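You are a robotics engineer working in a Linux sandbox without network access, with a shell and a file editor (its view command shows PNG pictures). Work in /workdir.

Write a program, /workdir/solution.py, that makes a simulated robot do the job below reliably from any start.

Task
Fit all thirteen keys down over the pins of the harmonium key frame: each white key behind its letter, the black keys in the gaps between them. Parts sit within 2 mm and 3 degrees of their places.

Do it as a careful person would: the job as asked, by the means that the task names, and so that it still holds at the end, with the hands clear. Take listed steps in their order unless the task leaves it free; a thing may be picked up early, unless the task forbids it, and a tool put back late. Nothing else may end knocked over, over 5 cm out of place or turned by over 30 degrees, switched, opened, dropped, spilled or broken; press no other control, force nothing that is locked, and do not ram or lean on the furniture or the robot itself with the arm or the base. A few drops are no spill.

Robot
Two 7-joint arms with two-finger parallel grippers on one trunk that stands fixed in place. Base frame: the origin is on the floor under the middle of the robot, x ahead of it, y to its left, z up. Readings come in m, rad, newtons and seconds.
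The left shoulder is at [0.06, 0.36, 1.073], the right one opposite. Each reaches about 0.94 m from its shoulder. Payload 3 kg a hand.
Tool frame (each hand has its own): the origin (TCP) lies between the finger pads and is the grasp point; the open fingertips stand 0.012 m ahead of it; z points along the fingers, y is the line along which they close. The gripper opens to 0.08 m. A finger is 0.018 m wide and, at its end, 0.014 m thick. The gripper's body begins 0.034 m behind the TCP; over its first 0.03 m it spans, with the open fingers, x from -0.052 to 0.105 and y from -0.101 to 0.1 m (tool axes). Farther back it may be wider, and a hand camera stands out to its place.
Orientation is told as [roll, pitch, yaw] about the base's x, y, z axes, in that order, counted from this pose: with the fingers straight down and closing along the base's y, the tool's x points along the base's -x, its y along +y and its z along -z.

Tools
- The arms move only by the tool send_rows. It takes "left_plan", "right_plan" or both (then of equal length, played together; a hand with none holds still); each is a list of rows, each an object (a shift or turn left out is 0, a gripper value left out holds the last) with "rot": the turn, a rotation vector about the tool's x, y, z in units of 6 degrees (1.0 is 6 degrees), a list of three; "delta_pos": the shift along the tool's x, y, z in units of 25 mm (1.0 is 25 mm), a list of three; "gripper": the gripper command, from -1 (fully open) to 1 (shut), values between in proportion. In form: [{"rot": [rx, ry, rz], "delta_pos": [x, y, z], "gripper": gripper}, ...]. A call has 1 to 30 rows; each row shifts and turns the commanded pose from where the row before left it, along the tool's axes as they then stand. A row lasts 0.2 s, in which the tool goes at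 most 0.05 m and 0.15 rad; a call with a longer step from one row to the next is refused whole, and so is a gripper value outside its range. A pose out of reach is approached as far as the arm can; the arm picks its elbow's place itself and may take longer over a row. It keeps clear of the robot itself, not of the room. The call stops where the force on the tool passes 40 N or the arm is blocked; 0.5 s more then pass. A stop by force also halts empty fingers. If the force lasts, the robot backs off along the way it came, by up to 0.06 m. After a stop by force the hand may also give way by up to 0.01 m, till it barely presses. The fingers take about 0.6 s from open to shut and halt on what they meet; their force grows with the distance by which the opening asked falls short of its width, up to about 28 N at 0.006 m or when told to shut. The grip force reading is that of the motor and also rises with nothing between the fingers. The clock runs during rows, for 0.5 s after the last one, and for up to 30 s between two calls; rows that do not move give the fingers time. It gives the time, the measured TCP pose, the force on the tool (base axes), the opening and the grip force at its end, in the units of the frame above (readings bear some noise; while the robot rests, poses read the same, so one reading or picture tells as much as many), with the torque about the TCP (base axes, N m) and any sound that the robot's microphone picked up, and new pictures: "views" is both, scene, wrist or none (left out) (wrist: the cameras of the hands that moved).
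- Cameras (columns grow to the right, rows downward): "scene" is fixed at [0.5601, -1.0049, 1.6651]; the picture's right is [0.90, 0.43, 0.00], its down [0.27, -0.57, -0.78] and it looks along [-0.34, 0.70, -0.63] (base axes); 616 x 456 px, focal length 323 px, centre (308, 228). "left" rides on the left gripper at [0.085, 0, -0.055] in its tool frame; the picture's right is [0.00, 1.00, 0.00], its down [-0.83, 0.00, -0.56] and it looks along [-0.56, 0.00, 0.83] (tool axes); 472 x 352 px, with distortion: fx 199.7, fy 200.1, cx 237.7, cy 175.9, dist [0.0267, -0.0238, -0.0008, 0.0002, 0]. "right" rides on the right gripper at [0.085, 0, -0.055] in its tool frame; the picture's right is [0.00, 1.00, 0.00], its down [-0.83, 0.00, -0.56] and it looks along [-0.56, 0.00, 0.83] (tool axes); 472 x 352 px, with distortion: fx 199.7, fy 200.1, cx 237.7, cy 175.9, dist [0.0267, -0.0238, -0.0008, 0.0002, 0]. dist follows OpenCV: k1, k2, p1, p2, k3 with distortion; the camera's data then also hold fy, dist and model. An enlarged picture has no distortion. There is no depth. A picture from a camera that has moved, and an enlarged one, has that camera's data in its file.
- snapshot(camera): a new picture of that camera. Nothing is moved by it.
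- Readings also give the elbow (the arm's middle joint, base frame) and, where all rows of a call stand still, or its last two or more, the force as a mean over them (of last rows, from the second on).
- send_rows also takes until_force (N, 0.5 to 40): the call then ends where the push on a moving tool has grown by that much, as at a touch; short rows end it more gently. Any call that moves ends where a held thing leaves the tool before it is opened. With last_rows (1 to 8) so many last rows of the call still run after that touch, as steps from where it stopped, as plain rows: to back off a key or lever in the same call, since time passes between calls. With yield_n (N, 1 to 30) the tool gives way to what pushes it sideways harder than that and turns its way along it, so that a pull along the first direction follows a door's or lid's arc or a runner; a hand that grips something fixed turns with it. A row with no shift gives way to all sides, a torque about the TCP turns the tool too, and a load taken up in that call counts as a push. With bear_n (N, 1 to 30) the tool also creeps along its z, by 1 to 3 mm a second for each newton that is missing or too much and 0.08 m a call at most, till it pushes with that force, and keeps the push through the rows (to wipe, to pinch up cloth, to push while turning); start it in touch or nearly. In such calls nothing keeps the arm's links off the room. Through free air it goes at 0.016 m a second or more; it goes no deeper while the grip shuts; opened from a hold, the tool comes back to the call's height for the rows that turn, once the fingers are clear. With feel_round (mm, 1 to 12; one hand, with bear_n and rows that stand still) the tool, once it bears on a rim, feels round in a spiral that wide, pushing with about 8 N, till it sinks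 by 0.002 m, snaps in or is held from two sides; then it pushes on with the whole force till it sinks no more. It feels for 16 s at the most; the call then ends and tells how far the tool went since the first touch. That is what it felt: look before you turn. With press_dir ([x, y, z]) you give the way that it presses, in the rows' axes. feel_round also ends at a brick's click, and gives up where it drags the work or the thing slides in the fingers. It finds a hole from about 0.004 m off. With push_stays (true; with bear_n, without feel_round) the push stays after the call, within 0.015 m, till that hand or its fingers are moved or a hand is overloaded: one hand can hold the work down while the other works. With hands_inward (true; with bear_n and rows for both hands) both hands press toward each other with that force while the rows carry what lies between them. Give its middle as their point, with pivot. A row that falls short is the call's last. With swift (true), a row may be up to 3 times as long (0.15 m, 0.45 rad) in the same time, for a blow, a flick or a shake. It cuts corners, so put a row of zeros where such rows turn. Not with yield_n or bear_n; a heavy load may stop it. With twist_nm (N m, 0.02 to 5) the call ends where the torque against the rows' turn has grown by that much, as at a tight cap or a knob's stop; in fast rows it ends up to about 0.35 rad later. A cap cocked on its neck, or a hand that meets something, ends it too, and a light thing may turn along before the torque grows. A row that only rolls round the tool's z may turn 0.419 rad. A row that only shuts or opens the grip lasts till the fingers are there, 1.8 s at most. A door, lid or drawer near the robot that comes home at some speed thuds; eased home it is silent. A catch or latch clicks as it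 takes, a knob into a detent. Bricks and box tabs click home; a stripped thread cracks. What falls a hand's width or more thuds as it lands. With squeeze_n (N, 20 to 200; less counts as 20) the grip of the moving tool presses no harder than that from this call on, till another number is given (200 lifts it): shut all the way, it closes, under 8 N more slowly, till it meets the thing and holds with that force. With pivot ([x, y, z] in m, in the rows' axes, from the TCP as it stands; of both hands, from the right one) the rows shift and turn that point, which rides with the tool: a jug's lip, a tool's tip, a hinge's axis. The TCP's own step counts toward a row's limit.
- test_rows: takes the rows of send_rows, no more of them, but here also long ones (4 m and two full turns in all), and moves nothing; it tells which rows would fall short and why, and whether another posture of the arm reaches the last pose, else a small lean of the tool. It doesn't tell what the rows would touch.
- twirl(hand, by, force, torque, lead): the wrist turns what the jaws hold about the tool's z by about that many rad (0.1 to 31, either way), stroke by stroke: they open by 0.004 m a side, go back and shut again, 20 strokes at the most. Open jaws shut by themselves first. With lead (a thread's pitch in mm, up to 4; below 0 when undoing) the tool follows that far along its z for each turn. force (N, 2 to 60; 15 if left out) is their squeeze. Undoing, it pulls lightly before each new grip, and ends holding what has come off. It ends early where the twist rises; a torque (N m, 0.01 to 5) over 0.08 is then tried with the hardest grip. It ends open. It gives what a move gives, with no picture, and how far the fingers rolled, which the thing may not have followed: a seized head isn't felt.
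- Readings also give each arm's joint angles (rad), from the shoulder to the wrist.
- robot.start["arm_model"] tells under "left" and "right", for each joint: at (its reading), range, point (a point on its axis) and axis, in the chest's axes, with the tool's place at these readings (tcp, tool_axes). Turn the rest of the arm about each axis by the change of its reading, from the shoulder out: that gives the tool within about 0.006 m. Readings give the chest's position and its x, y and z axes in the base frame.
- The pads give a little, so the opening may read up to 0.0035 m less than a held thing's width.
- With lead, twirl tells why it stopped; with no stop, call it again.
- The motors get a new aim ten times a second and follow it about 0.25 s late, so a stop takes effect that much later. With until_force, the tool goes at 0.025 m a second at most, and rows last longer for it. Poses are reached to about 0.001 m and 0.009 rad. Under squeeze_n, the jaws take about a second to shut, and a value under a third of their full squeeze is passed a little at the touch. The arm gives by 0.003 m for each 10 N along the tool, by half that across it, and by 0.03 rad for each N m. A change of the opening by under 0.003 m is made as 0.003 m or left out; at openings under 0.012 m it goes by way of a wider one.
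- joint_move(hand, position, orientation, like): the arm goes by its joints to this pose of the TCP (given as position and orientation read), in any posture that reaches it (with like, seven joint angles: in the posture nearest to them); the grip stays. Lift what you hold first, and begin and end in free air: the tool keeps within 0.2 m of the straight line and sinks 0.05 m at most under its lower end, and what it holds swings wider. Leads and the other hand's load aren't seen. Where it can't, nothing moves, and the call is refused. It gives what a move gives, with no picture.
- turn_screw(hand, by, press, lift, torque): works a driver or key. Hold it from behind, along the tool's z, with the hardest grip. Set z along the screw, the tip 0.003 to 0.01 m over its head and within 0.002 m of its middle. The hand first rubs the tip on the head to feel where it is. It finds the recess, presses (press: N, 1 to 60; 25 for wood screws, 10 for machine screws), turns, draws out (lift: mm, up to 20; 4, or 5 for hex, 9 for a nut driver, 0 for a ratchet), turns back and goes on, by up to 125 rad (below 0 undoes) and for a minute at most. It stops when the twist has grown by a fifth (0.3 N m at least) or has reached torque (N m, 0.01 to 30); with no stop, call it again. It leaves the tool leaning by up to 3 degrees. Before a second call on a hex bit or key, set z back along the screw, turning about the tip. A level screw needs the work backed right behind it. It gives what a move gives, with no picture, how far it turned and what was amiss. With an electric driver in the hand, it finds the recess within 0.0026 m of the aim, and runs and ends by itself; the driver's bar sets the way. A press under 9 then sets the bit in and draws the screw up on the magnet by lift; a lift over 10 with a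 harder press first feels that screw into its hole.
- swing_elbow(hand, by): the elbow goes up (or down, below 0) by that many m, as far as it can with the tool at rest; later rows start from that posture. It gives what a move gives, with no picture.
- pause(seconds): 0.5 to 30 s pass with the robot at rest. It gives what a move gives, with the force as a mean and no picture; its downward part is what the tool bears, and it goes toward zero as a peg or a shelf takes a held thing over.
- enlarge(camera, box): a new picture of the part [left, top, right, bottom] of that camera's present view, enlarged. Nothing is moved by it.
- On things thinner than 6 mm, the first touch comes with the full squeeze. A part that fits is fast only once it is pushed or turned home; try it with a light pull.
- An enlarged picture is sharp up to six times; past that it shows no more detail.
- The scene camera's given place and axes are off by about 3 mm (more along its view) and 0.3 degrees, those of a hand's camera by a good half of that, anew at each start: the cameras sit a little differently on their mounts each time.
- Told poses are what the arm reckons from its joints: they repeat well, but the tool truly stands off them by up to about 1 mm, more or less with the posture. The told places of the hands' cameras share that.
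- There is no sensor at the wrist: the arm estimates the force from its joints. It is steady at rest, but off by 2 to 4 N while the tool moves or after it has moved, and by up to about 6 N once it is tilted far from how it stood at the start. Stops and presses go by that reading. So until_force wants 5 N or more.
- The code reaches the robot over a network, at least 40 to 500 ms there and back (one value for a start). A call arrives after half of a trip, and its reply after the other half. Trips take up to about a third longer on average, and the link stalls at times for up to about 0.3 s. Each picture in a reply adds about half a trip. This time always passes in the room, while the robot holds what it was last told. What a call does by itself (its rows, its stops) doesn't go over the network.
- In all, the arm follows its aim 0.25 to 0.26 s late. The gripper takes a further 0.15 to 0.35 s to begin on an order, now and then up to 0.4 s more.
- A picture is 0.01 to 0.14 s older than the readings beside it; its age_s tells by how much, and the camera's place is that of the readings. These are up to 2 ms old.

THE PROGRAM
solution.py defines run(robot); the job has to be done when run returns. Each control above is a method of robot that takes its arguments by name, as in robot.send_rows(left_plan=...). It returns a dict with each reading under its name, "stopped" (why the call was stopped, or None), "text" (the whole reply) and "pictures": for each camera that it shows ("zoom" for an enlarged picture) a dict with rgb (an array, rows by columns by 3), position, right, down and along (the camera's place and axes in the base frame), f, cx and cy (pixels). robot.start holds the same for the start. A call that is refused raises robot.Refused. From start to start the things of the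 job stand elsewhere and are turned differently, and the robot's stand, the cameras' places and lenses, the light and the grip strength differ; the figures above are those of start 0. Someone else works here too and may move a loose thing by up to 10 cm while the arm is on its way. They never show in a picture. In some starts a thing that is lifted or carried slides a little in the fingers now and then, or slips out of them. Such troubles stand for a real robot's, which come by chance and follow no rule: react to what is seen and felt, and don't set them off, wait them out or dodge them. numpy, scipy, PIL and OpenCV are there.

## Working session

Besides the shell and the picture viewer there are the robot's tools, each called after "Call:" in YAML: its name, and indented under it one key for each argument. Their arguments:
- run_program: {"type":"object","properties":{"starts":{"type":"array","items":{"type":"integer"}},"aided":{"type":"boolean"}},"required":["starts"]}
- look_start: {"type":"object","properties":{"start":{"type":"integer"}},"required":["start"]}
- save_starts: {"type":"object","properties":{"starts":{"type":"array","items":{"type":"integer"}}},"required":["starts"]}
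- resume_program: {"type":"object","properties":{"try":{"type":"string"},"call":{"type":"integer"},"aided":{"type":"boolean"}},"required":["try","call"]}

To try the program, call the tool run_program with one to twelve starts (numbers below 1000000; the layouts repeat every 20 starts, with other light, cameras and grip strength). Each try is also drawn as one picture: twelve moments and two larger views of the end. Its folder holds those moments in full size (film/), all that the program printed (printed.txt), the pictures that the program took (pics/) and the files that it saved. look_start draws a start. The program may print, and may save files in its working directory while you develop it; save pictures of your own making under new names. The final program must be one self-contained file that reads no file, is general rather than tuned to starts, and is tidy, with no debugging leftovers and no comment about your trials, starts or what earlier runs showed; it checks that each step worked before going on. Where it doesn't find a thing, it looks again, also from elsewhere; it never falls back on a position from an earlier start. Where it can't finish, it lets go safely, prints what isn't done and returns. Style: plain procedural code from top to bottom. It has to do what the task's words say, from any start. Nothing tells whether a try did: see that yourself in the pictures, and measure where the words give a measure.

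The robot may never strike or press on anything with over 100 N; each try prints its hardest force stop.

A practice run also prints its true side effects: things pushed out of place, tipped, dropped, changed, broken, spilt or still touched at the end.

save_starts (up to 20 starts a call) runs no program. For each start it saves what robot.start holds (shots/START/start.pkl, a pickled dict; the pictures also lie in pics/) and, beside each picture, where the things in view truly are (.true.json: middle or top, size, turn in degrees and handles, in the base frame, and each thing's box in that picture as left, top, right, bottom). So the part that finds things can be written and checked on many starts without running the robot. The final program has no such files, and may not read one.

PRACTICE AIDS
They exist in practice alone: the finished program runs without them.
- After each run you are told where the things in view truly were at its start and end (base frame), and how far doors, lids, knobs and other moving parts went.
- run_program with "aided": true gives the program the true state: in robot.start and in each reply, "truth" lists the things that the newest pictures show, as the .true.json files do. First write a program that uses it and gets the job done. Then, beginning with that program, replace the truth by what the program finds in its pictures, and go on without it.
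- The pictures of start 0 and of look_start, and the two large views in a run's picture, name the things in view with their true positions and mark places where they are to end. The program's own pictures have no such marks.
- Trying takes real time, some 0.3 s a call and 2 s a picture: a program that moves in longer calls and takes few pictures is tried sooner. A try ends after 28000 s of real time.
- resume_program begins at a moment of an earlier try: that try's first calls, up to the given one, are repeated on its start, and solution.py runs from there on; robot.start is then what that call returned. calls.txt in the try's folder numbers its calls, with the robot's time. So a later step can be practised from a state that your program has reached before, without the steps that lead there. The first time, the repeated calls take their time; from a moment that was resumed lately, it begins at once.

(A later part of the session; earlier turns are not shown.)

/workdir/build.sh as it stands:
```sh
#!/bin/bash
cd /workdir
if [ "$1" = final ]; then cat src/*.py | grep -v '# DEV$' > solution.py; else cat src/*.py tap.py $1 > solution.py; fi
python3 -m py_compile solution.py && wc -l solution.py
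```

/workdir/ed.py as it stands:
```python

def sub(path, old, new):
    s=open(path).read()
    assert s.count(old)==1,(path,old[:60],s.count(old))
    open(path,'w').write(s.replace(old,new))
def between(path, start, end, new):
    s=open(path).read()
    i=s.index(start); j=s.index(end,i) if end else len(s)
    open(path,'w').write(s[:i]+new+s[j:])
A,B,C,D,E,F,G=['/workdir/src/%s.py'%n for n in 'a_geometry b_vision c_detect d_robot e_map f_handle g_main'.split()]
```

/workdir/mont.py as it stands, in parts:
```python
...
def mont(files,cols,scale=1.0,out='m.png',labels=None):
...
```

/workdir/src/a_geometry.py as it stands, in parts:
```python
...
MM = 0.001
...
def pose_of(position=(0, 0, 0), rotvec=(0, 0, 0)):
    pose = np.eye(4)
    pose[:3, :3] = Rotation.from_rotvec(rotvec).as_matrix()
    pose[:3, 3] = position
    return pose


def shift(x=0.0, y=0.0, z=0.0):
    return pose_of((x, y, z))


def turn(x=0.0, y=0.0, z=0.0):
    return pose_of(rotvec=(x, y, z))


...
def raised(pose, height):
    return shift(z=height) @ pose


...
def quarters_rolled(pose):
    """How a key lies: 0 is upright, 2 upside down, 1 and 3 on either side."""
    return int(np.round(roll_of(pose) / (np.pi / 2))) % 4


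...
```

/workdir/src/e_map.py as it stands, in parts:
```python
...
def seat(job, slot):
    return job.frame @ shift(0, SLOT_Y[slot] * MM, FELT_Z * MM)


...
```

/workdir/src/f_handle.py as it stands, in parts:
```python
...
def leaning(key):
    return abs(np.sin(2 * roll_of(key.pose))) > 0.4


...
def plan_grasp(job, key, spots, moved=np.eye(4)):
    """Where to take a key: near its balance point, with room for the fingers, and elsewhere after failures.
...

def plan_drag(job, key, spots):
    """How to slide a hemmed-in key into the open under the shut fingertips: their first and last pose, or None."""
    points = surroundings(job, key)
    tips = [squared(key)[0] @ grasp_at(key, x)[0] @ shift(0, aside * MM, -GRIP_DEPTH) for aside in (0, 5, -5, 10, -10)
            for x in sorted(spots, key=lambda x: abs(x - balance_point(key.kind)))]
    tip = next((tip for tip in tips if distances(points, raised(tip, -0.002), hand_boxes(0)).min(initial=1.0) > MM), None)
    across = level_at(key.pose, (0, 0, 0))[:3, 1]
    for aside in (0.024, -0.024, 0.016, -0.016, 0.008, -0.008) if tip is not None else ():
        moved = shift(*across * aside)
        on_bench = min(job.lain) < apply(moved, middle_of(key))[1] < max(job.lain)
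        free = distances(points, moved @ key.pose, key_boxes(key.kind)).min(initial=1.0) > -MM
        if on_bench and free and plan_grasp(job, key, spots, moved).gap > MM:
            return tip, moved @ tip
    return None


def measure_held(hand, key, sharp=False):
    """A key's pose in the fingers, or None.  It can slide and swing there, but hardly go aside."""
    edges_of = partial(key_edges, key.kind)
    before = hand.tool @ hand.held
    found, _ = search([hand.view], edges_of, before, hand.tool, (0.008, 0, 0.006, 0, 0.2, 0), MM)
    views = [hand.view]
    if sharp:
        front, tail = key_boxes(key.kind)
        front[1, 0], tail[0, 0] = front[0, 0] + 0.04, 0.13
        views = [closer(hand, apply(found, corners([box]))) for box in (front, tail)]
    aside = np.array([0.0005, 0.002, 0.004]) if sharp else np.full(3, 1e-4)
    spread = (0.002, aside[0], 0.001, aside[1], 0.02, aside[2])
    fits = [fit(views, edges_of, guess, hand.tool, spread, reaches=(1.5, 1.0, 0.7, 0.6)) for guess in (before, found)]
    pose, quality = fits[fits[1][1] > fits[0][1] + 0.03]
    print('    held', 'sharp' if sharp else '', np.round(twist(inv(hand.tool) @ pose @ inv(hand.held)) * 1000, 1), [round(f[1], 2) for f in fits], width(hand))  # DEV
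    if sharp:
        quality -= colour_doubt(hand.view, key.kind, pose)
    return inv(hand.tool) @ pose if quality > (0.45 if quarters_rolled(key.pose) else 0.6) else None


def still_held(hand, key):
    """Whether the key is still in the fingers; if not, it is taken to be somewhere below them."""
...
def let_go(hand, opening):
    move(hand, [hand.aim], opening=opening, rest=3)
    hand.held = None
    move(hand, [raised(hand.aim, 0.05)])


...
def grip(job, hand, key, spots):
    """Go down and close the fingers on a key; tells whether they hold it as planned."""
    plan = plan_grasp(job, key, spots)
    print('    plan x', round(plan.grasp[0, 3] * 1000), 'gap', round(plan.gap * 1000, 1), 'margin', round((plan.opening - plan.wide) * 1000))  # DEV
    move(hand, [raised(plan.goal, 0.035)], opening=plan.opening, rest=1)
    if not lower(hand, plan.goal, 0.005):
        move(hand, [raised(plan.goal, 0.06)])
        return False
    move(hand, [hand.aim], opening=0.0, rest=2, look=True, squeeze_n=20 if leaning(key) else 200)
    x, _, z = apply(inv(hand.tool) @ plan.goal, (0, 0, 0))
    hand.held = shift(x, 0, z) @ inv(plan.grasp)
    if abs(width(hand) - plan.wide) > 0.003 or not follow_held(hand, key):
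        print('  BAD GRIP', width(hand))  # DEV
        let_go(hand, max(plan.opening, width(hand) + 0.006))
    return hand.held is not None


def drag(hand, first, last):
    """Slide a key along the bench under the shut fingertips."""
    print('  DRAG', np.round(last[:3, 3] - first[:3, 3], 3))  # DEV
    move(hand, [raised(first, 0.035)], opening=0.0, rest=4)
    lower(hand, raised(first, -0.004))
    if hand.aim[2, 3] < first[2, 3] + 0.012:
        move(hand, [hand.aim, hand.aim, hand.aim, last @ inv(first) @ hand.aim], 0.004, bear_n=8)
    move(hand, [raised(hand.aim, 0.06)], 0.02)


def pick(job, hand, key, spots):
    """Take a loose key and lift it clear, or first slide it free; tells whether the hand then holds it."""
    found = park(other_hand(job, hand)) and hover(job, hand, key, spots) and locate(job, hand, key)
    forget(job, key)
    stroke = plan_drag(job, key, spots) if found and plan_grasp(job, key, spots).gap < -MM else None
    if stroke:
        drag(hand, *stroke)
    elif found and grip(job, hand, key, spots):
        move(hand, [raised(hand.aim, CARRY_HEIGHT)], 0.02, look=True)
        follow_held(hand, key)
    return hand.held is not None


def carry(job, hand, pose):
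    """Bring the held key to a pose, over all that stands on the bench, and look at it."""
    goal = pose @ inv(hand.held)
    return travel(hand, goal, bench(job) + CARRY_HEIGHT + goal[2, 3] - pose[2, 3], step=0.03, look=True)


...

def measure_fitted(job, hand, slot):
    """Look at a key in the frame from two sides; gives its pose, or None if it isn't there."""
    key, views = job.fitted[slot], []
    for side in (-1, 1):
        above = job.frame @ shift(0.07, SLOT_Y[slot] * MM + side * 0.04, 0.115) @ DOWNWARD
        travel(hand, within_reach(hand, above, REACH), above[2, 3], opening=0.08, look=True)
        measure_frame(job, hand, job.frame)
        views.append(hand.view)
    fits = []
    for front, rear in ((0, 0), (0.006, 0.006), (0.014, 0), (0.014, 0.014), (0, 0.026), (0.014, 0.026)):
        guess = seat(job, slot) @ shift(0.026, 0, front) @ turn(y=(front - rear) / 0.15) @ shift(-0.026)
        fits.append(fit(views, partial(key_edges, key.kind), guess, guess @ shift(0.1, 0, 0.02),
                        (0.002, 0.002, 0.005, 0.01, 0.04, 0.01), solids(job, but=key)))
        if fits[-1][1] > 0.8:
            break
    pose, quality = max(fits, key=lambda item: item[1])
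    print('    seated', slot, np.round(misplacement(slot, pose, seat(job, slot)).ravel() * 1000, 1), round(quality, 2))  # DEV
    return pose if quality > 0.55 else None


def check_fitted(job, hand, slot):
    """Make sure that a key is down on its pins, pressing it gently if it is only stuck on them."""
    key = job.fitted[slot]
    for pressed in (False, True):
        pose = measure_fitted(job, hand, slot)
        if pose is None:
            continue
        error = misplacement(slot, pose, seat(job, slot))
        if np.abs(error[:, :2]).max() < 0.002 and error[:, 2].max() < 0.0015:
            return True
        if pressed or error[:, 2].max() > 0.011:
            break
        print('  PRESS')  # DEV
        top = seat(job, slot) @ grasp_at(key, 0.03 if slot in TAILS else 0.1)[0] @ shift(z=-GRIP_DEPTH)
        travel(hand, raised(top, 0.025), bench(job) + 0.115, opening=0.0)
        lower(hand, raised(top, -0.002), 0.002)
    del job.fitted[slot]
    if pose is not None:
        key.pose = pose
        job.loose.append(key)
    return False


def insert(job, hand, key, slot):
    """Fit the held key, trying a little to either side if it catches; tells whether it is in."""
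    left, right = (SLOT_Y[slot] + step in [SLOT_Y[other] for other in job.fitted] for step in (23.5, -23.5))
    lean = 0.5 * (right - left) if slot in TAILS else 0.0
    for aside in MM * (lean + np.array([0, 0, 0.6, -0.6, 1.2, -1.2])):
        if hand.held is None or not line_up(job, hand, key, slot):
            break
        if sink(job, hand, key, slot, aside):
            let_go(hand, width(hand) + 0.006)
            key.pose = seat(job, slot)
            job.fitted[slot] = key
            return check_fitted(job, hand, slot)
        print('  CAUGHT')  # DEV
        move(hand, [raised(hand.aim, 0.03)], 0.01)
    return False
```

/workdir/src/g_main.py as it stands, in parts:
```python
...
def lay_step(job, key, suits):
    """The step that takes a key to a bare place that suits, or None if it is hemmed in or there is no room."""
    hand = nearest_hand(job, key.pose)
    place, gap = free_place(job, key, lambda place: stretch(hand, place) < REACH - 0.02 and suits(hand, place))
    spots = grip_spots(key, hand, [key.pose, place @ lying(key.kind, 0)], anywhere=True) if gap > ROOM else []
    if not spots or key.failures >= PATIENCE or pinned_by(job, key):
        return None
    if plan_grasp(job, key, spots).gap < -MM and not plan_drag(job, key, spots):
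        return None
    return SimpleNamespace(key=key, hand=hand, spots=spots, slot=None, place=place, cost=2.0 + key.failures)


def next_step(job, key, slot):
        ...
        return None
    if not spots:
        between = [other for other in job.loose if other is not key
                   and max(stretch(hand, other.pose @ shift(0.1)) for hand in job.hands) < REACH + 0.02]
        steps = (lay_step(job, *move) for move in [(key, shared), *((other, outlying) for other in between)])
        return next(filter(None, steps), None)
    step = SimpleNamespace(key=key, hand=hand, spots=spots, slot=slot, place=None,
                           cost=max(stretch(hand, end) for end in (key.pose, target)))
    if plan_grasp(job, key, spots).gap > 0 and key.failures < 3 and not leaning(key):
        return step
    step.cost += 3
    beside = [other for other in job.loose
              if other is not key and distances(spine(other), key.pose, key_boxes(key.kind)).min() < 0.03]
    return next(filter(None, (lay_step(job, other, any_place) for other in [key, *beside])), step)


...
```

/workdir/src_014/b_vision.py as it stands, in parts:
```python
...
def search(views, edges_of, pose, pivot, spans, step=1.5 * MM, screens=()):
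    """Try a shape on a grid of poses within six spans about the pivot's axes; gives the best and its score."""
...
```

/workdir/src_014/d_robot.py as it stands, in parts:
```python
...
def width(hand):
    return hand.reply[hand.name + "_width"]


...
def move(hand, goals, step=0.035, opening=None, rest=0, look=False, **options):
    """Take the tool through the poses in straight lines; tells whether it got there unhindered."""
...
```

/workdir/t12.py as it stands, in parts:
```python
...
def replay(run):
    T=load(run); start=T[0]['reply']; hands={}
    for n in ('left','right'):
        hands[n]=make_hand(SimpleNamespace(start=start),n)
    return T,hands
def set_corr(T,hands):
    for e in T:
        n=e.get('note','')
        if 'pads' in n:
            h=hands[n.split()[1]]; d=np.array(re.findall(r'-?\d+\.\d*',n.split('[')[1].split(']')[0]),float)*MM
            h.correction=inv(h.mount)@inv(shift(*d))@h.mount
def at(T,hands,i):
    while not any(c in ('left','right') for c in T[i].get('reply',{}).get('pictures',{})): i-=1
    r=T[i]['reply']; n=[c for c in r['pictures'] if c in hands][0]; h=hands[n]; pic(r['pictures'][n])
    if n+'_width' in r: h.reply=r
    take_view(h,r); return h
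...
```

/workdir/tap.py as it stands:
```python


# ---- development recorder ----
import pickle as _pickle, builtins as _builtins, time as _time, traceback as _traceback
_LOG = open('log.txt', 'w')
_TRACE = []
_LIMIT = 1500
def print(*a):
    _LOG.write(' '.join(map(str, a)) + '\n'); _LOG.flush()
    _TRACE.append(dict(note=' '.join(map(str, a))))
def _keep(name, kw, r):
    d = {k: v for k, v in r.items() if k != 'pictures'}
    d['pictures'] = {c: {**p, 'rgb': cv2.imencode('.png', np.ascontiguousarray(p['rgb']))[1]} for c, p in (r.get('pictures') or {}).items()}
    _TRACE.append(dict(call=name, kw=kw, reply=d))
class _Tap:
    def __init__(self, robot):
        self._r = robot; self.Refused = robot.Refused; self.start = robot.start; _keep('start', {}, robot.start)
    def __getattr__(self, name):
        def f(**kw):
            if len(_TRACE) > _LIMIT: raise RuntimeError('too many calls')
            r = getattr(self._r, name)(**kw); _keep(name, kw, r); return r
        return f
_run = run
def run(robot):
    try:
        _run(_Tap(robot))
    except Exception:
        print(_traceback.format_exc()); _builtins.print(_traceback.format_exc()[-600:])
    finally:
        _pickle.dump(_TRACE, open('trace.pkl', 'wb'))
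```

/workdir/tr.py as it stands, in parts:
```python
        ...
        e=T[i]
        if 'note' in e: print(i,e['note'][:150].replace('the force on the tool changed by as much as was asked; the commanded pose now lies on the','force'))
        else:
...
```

```bash
cd /workdir && for d in runs/018_*; do echo "== $d $(grep -c '^STEP' $d/log.txt) steps, $(grep -c SLIPPED $d/log.txt) slips, $(grep -c FORCED $d/log.txt) forced, $(grep -c helper $d/log.txt) turns"; grep -E "BAD|CAUGHT|PRESS|DRAG|POSTURE|short|fails [1-9]|Error" $d/log.txt | grep -v "as muc" | cut -c1-120; awk '$1=="confirm" && $(NF-1)<0.75' $d/log.txt | cut -c1-100; awk '$1=="seated" && $NF<0.8' $d/log.txt;  grep -B1 spotted $d/log.txt | awk '$1=="fallen"{printf "%s ",$NF}'; echo; done
```

```text
== runs/018_start102 26 steps, 7 slips, 7 forced, 4 turns
  POSTURE left [1.876, 0.761, -2.236, 2.485, 0.607, 1.251, -0.74]
0.75 0.9 0.8 0.8 0.87 
== runs/018_start103 24 steps, 8 slips, 7 forced, 5 turns
      short left stopped in row 5 (left hand): the held thing left the tool; the comman [-0.1  0.4  1.3  1.7 -0.2  0.8] 
  BAD GRIP 0.0114
0.84 0.89 0.81 0.83 0.69 
== runs/018_start105 25 steps, 7 slips, 7 forced, 6 turns
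  DRAG [0.    0.024 0.   ]
      short left None [-0.9  0.  -4.2  0.  -2.7  2.2] [-2.3, 1.2, 6.9]
      short left None [-0.5  0.   7.6 -0.  -2.  -1. ] [-1.2, 0.2, 1.0]
    confirm black [ -4.9   6.7  -0.1  -0.1  -1.5 -14.6] -0.1 -0.4
0.8 0.8 0.7 0.93 0.8 0.83 0.91 0.96 
== runs/018_start108 28 steps, 7 slips, 7 forced, 5 turns
  DRAG [ 0.003 -0.024  0.   ]
      short right stopped in row 11 (right hand): the force on the tool changed by as mu [-0.5 -0.7 -3.3  4.  -2.5 -4.9]
      short right None [ 0.   0.2  5.7  1.  -0.  -2. ] [0.7, -0.3, -0.8]
  spotted A [ 0.643 -0.221  0.811] -5 roll 90 pitch -1 fails 1
  spotted A [ 0.643 -0.221  0.811] -5 roll 90 pitch -1 fails 2
  spotted A [ 0.643 -0.221  0.811] -5 roll 90 pitch -1 fails 3
  BAD GRIP 0.0115
  POSTURE left [-2.32, 0.768, 2.229, 2.482, -0.616, 1.258, 0.281]
  POSTURE right [-1.304, -0.789, 0.93, 2.478, 0.639, 1.276, -0.764]
0.87 0.84 0.87 0.86 0.89 0.89 0.87 0.86 0.88 
== runs/018_start116 25 steps, 8 slips, 7 forced, 5 turns
  DRAG [ 0.001 -0.024  0.   ]
      short right stopped in row 11 (right hand): the force on the tool changed by as mu [-0.7 -0.4 -4.4  2.  -0.1  3.4]
      short right None [ 0.3  0.1  8.6 -0.  -0.   0. ] [0.4, -0.4, -0.7]
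  spotted G [0.603 0.112 0.811] 0 roll -179 pitch 0 fails 1
  DRAG [0.    0.024 0.   ]
      short left None [-0.3 -0.   7.5  0.  -0.   0. ] [-1.3, 0.2, -1.2]
  DRAG [0.    0.024 0.   ]
      short left None [ 1.   0.3  7.2  2.  -0.  -0. ] [-0.9, 0.5, -0.3]
  CAUGHT
  CAUGHT
  POSTURE right [0.775, -0.745, -0.883, 2.494, -0.583, 1.236, 0.26]
      short left stopped in row 5 (left hand): the held thing left the tool; the comman [ 0.2 -0.3  1.  -1.6 -2.5 -2.4] 
0.92 0.78 0.87 0.84 0.81 0.94 0.88 0.94 0.95 
== runs/018_start119 21 steps, 8 slips, 7 forced, 3 turns
      short right stopped in row 5 (right hand): the held thing left the tool; the comma [ 0.  -0.4  1.2 -1.8 -3.2 -3.1]
  CAUGHT
  CAUGHT
  CAUGHT
  POSTURE left [0.843, -0.794, -0.93, 2.485, -0.641, 1.271, 0.307]
0.67 0.86 0.68 0.79 0.96 
```

```bash
cd /workdir && c(){ sed 's/the force on the tool changed by as muc/F/; s/stopped in //; s/  */ /g' | cut -c1-120; }; echo 108; grep -B9 "fails 1" runs/018_start108/log.txt | grep -v check | c; grep -A6 "fails 3" runs/018_start108/log.txt | c; grep -B4 "BAD GRIP" runs/018_start108/log.txt | c; echo 103; grep -B4 "BAD GRIP" runs/018_start103/log.txt | c; echo 116; grep -B7 -A5 CAUGHT runs/018_start116/log.txt | c;  echo 119; grep -B7 -A6 CAUGHT runs/018_start119/log.txt | c
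```

```text
108
 spotted F [0.686 0.357 0.81 ] -13 roll -180 pitch 0 fails 0
STEP A A right None q 1 t 456.4
 confirm A [ 0.7 0.1 -0.4 -0.1 -0.4 -2.8] 0.88 12.7
 plan x 86 gap 0.7 margin 4
 short right row 9 (right hand): F [ 0.2 -0.7 -5.3 2. -1.6 1.8] [1.1, -0.3, -0.2]
 short right row 3 (right hand): F [-0.1 -0.8 -5. 3. -1.6 1.8] [0.9, 0.4, -0.1]
 fallen A 0.87
 spotted A [ 0.643 -0.221 0.811] -5 roll 90 pitch -1 fails 1
 spotted A [ 0.643 -0.221 0.811] -5 roll 90 pitch -1 fails 3
STEP E E left None q 2 t 599.5
 confirm E [-0.1 0.2 -0.3 -0. -0.9 0.2] 0.96 19.5
 plan x 66 gap 5.0 margin 8
 held [ 0.1 -0.3 -0.5 0. -6.9 -0. ] [0.93, 0.82] 0.0124
 held [ 0.1 -0.1 -0. 0. 0.3 -0. ] [0.96, 0.96] 0.0124
FORCED DROP
 helper 0.0201 [6.6, -0.3, 0.2] [0.033, 0.892, 0.67, 1.587, 1.614, 0.876, 0.639]
 confirm F [-1.2 -1.7 0.5 -0. 4.7 -8.8] 0.87 150.2
 plan x 82 gap 30.9 margin 8
 held [-0.1 -0.1 -0.1 0. 1.5 -0. ] [0.6, 0.6] 0.0115
 BAD GRIP 0.0115
103
 helper 0.02 [-2.7, -0.6, -3.8] [0.272, 0.873, 0.271, 1.445, 1.74, 1.11, 0.756]
 confirm B [ -1.1 -0.8 2.4 0.2 7. -15.1] 0.88 151.9
 plan x 82 gap 30.7 margin 8
 held [-0.3 -0.2 -0.3 0. 12.6 -0. ] [0.6, 0.61] 0.0114
 BAD GRIP 0.0114
116
 held [-0.1 0. 0.1 0. -1.6 -0. ] [0.97, 0.97] 0.0108
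 held sharp [-0. 0.2 -0.4 0.7 1.7 -1.5] [1.0, 1.0] 0.0108
 frame left [-0. 0. 0.1 -0.1 -0.1 -0.1] 0.99 0.04
 held [ 0.3 -0.1 0.3 0. -1.8 0. ] [0.98, 0.98] 0.0108
 at [ 0.46 0.04 29.47 0.46 0.06 29.83] True
 held [ 2.2 -0.1 -0.4 -0. -53.6 -0. ] [0.87, 0.86] 0.0108
 at [-0.38 -0.57 18.69 -0.38 -0.27 19.5 ] True
 CAUGHT
 held sharp [ 0.6 0. 0. -0.4 -55.6 -0.1] [1.0, 1.0] 0.0108
 frame left [-0.1 0. -0.2 -0.2 -0.1 -0.3] 0.99 0.04
 held [ 0.2 -0.1 0.4 0. -2.7 -0. ] [0.95, 0.73] 0.0108
 at [-0.12 0.58 29.04 -0.12 0.46 29.56] True
 held [ 0.1 -0.1 0.4 0. -1.9 -0. ] [0.88, 0.86] 0.0108
--
 held sharp [-0. 0.2 -0.1 -0.8 -0.1 -0.3] [1.0, 1.0] 0.0108
 frame left [ 0.5 -0.5 0. -0.2 -0.1 -0.7] 0.98 0.04
 held [ 0.3 -0.2 0.2 0. -2.8 -0. ] [0.97, 0.74] 0.0108
 at [ 2.000e-01 -1.000e-02 2.939e+01 2.000e-01 -2.000e-02 2.969e+01] True
 short left row 6 (left hand): Fh [ 0.4 -0.6 -2.2 -0.8 -1.9 -4.3] [-0.5, 0.0, -0.8]
 held [ 2.8 -0.1 -0.7 -0. -73.8 0. ] [0.63, 0.89] 0.0108
 at [-0.47 -0.42 18.66 -0.47 -0.22 18.89] True
 CAUGHT
 held sharp [ 1. -0.1 -0.1 0. -75.5 -0.6] [0.7, 0.99] 0.0108
 frame left [ 0.1 0. 0. -0.2 -0.1 0. ] 0.99 0.04
 held [ 0.2 -0.1 0.4 0. -2.5 0. ] [0.97, 0.78] 0.0108
 at [2.000e-02 4.200e-01 2.982e+01 2.000e-02 5.900e-01 3.033e+01] True
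 held [ 1.2 -0.1 -0. 0. -3.6 0. ] [0.88, 0.88] 0.0108
119
 frame left [ 0. -0.8 0.1 -0.4 -0. -0.5] 0.98 0.01
 held [ 0.2 -0.2 0.4 0. -1.4 0. ] [0.99, 0.71] 0.0106
 at [ 0.06 0.06 30.15 0.05 -0.35 30.15] True
 held [ 0.2 -0.2 0.2 0. -0.4 0. ] [0.9, 0.9] 0.0106
 at [-0.36 0.26 17.3 -0.36 0.77 17.24] True
 held [-4.6 -0.1 -1. 0. 23. 0. ] [0.75, 0.81] 0.0106
 at [ 0.48 0.31 10.05 0.48 0.69 9.93] True
 CAUGHT
 held sharp [ 0.1 -0.1 -0.1 0.3 0.6 0.5] [0.99, 0.99] 0.0106
 frame left [ 0.2 -0.1 0.2 -0.7 -0. -0.1] 0.98 0.01
 held [ 0.1 -0.1 0.4 0. -1. 0. ] [0.97, 0.88] 0.0106
 at [ 0.19 -0.36 29.57 0.19 -0.88 29.46] True
 held [ 0.4 -0.1 0.2 0. -0.8 -0. ] [0.92, 0.91] 0.0106
 at [-0.54 0. 16.97 -0.54 -0.4 16.86] True
 held [-5.5 -0.1 0.2 0. 16.1 0. ] [0.77, 0.85] 0.0106
 at [-0.79 -0. 10.22 -0.79 -0.49 10.05] True
 CAUGHT
 held sharp [ 0. 0. 0. 0.1 0.2 -1.2] [0.99, 0.99] 0.0106
 frame left [ 0.1 0. -0.3 -0.7 -0. 0.2] 1.0 0.01
 held [ 0. -0.1 0.4 0. -2. 0. ] [0.97, 0.7] 0.0106
 at [1.000e-02 9.100e-01 2.985e+01 1.000e-02 1.440e+00 3.045e+01] True
 held [-0. -0.1 0.4 0. -2.7 0. ] [0.88, 0.88] 0.0106
 at [-0.44 0.31 16.6 -0.44 0.61 16.22] True
 held [-6.5 -0. 1.7 0. 6.2 0. ] [0.75, 0.78] 0.0106
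 at [-0.21 0.27 10.22 -0.22 0.6 9.87] True
 CAUGHT
 held sharp [-0. -0. 0.1 0.1 -1.3 0.9] [0.99, 0.99] 0.0106
 frame left [-0.2 -0.1 0.2 -0.4 -0. -0.5] 0.99 0.01
 held [ 0. -0.1 0.4 0. -2.1 0. ] [0.97, 0.71] 0.0106
 at [-0.38 -0.57 29.93 -0.38 -0.96 29.99] True
 held [ 0.4 -0.1 0.3 0. -3. -0. ] [0.94, 0.93] 0.0106
 at [-0.12 -0.24 16.9 -0.12 -0.43 16.92] True
```

```bash
cd /workdir && python3 - <<'E'
import glob,re,numpy as np
for d in sorted(glob.glob('runs/01[1468]_*')):
    L=open(d+'/log.txt').read().split('\n')
    for i,l in enumerate(L):
        if l.startswith('STEP'): kind=re.match(r'STEP (low C|high C|\w+)',l).group(1)
        if 'SLIPPED' in l and 'FORCED' not in L[i-1]:
            p=np.array(l.split('[')[1].split(']')[0].split(),float)
            s=[m for m in L[i:i+40] if 'spotted '+kind in m]
            q=min((np.array(m.split('[')[1].split(']')[0].split(),float) for m in s[:2]),key=lambda q:abs(q[1]-p[1]),default=None)
            print(d[5:],kind,'dy',None if q is None else round((q[1]-p[1])*1000),re.search(r'row \d',L[i-1]).group(0) if 'row' in L[i-1] else '',end=' | ')
E
python3 - <<'E'
from t12 import *
ims=[]
for run,pat,k in (('018_start108','BAD GRIP',0),('018_start103','BAD GRIP',0),('018_start119','CAUGHT',0)):
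    T,hands=replay(run); set_corr(T,hands)
    i=[i for i,e in enumerate(T) if pat in e.get('note','')][k]
    ims.append(at(T,hands,i).view.rgb[...,::-1].astype(np.uint8))
mont(ims,3,1.2,'v/a.png')
E
```

```text
011_start103 low C dy 31 row 6 | 011_start104 high C dy 0 row 6 | 011_start104 black dy 0 row 6 | 011_start104 black dy 1 row 4 | 011_start104 black dy 0 row 4 | 011_start108 F dy -21 row 6 | 014_start103 black dy -1 row 4 | 014_start103 black dy -3 row 4 | 014_start103 high C dy -3 row 4 | 014_start108 E dy 6 row 4 | 014_start116 B dy 6 row 5 | 014_start116 B dy 22 row 6 | 014_start116 A dy -67 row 5 | 016_start44 black dy -22 row 4 | 018_start103 E dy -7 row 5 | 018_start116 black dy -17 row 5 | 018_start119 black dy -1 row 5 | 
```

View /workdir/v/a.png

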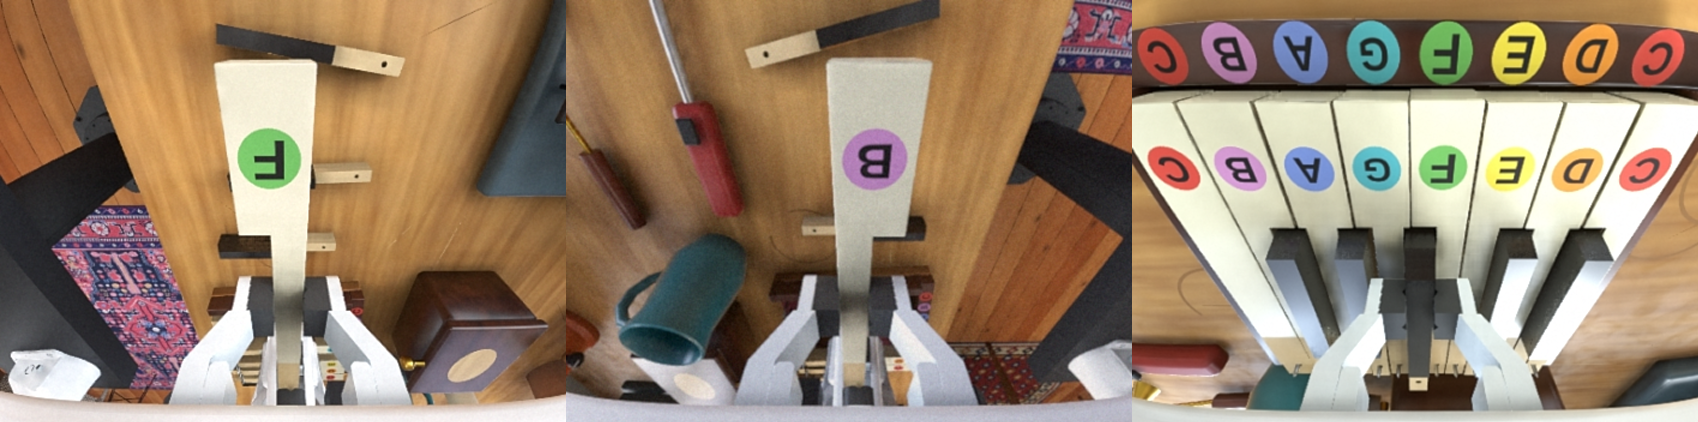

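```bash
cd /workdir && cp -r src src_018 && python3 - <<'E'
exec(open('ed.py').read())
sub(F,"fits[fits[1][1] > fits[0][1] + 0.03]","fits[fits[1][1] > fits[0][1] + (0.03 if sharp else 0.1)]")
sub(F,"quality > (0.45 if quarters_rolled(key.pose) else 0.6)","quality > (0.6 if sharp else 0.45)")
sub(F,'''    move(hand, [raised(plan.goal, 0.035)], opening=plan.opening, rest=1)
''','''    move(hand, [raised(plan.goal, 0.055)], opening=plan.opening, rest=1)
''')
sub(F,"move(hand, [raised(first, 0.035)], opening=0.0, rest=4)","move(hand, [raised(first, 0.05)], opening=0.0, rest=4)")
sub(F,"stroke = plan_drag(job, key, spots) if found and plan_grasp(job, key, spots).gap < -MM else None","stroke = plan_drag(job, key, spots) if found and hemmed_in(job, key, spots) else None")
sub(F,'''def plan_drag(''','''def hemmed_in(job, key, spots):
    """Whether the fingers have too little room beside a key; more is asked for after each failure."""
    return plan_grasp(job, key, spots).gap < min(key.failures - 0.5, 2) * MM


def plan_drag(''')
sub(F,"plan_grasp(job, key, spots, moved).gap > MM","plan_grasp(job, key, spots, moved).gap > 2 * MM")
sub(G,"if plan_grasp(job, key, spots).gap < -MM and not plan_drag(job, key, spots):","if hemmed_in(job, key, spots) and not plan_drag(job, key, spots):")
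sub(G,"if plan_grasp(job, key, spots).gap > 0 and key.failures < 3 and not leaning(key):","if key.failures < 3 and not leaning(key) and not hemmed_in(job, key, spots):")
sub(F,'def measure_fitted(job, hand, slot):','def measure_fitted(job, hand, slot, aside):')
sub(F,'SLOT_Y[slot] * MM + side * 0.04, 0.115)','SLOT_Y[slot] * MM + side * aside, 0.115)')
between(F,'    for pressed in (False, True):','        if pose is None:','''    for aside in (0.04, 0.06, 0.025):
        pose = measure_fitted(job, hand, slot, aside)
''')
sub(F,"        if pressed or error[:, 2].max() > 0.011:","        if error[:, 2].max() > 0.011:")
between(F,'        if sink(job, hand, key, slot, aside):','        print(\'  CAUGHT','''        if sink(job, hand, key, slot, aside):
            let_go(hand, width(hand) + 0.006)
        if hand.held is None:
            key.pose = seat(job, slot)
            job.fitted[slot] = key
            return check_fitted(job, hand, slot)
''')
E
sed -n '/^def check_fitted/,/^def insert/p' src/f_handle.py
cat > x6.py <<'E'
_line_up=line_up; _sink=sink; _n=[0,0]; _rng=[None]
def line_up(job, hand, key, slot):
    if _rng[0] is None: _rng[0]=np.random.default_rng(int(job.frame[0,3]*1e6))
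    rng=_rng[0]; _n[0]+=1
    if _n[0] in (2,11):
        print('FORCED FRAME'); d=pose_of((rng.uniform(-.03,.0),rng.uniform(-.08,.08),0)); new=d@job.frame@turn(z=rng.uniform(-.1,.1))
        for k in job.fitted.values(): k.pose=new@inv(job.frame)@k.pose
        job.frame=new
    if _n[0] in (4,9,14):
        carry(job,hand,seat(job,slot)@shift(rng.uniform(-.02,.01),rng.uniform(-.03,.03),.048)@turn(z=rng.uniform(-.1,.1)))
        a=hand.aim; move(hand,[a],opening=0.04,rest=4); move(hand,[raised(a,.03)]); move(hand,[hand.aim],opening=0.0,rest=4)
        print('FORCED DROP'); still_held(hand,key); return False
    return _line_up(job,hand,key,slot)
def sink(job,hand,key,slot,aside):
    _n[1]+=1
    if _n[1] in (5,12):
        print('FORCED MISS'); g=seat(job,slot)@shift(_rng[0].uniform(-.004,.004),_rng[0].uniform(-.002,.002),.027)@inv(hand.held); move(hand,[g],0.01); return True
    return _sink(job,hand,key,slot,aside)
E
./build.sh x6.py
```

```text
def check_fitted(job, hand, slot):
    """Make sure that a key is down on its pins, pressing it gently if it is only stuck on them."""
    key = job.fitted[slot]
    for aside in (0.04, 0.06, 0.025):
        pose = measure_fitted(job, hand, slot, aside)
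        if pose is None:
            continue
        error = misplacement(slot, pose, seat(job, slot))
        if np.abs(error[:, :2]).max() < 0.002 and error[:, 2].max() < 0.0015:
            return True
        if error[:, 2].max() > 0.011:
            break
        print('  PRESS')  # DEV
        top = seat(job, slot) @ grasp_at(key, 0.03 if slot in TAILS else 0.1)[0] @ shift(z=-GRIP_DEPTH)
        travel(hand, raised(top, 0.025), bench(job) + 0.115, opening=0.0)
        lower(hand, raised(top, -0.002), 0.002)
    del job.fitted[slot]
    if pose is not None:
        key.pose = pose
        job.loose.append(key)
    return False


def insert(job, hand, key, slot):
1412 solution.py
```

```bash
cd /workdir && ls && cat build.sh && cat x6.py && wc -l src/*.py
```

```text
__pycache__
ba0.py
base.py
build.sh
cal.py
cal2.py
collect.py
dev.py
dropfits.pkl
drops.pkl
drops.py
ed.py
fall.py
fallcases.pkl
fitlib.py
kin.py
mont.py
pics
proto.py
proto_log.py
runs
shots
showdbg.py
solution.py
src
src_011
src_014
src_018
start0
stats.py
summ.py
t1.py
t10.py
t11.py
t12.py
t13.py
t14.py
t15.py
t16.py
t17.py
t18.py
t2.py
t3.py
t4.py
t5.py
t6.py
t7.py
t8.py
t9.py
tap.py
tr.py
v
vis.py
x1.py
x2.py
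x3.py
x4.py
x5.py
x6.py
#!/bin/bash
cd /workdir
if [ "$1" = final ]; then cat src/*.py | grep -v '# DEV$' > solution.py; else cat src/*.py tap.py $1 > solution.py; fi
python3 -m py_compile solution.py && wc -l solution.py
_line_up=line_up; _sink=sink; _n=[0,0]; _rng=[None]
def line_up(job, hand, key, slot):
    if _rng[0] is None: _rng[0]=np.random.default_rng(int(job.frame[0,3]*1e6))
    rng=_rng[0]; _n[0]+=1
    if _n[0] in (2,11):
        print('FORCED FRAME'); d=pose_of((rng.uniform(-.03,.0),rng.uniform(-.08,.08),0)); new=d@job.frame@turn(z=rng.uniform(-.1,.1))
        for k in job.fitted.values(): k.pose=new@inv(job.frame)@k.pose
        job.frame=new
    if _n[0] in (4,9,14):
        carry(job,hand,seat(job,slot)@shift(rng.uniform(-.02,.01),rng.uniform(-.03,.03),.048)@turn(z=rng.uniform(-.1,.1)))
        a=hand.aim; move(hand,[a],opening=0.04,rest=4); move(hand,[raised(a,.03)]); move(hand,[hand.aim],opening=0.0,rest=4)
        print('FORCED DROP'); still_held(hand,key); return False
    return _line_up(job,hand,key,slot)
def sink(job,hand,key,slot,aside):
    _n[1]+=1
    if _n[1] in (5,12):
        print('FORCED MISS'); g=seat(job,slot)@shift(_rng[0].uniform(-.004,.004),_rng[0].uniform(-.002,.002),.027)@inv(hand.held); move(hand,[g],0.01); return True
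    return _sink(job,hand,key,slot,aside)
  252 src/a_geometry.py
  139 src/b_vision.py
  162 src/c_detect.py
  137 src/d_robot.py
  190 src/e_map.py
  352 src/f_handle.py
  132 src/g_main.py
 1364 total
```

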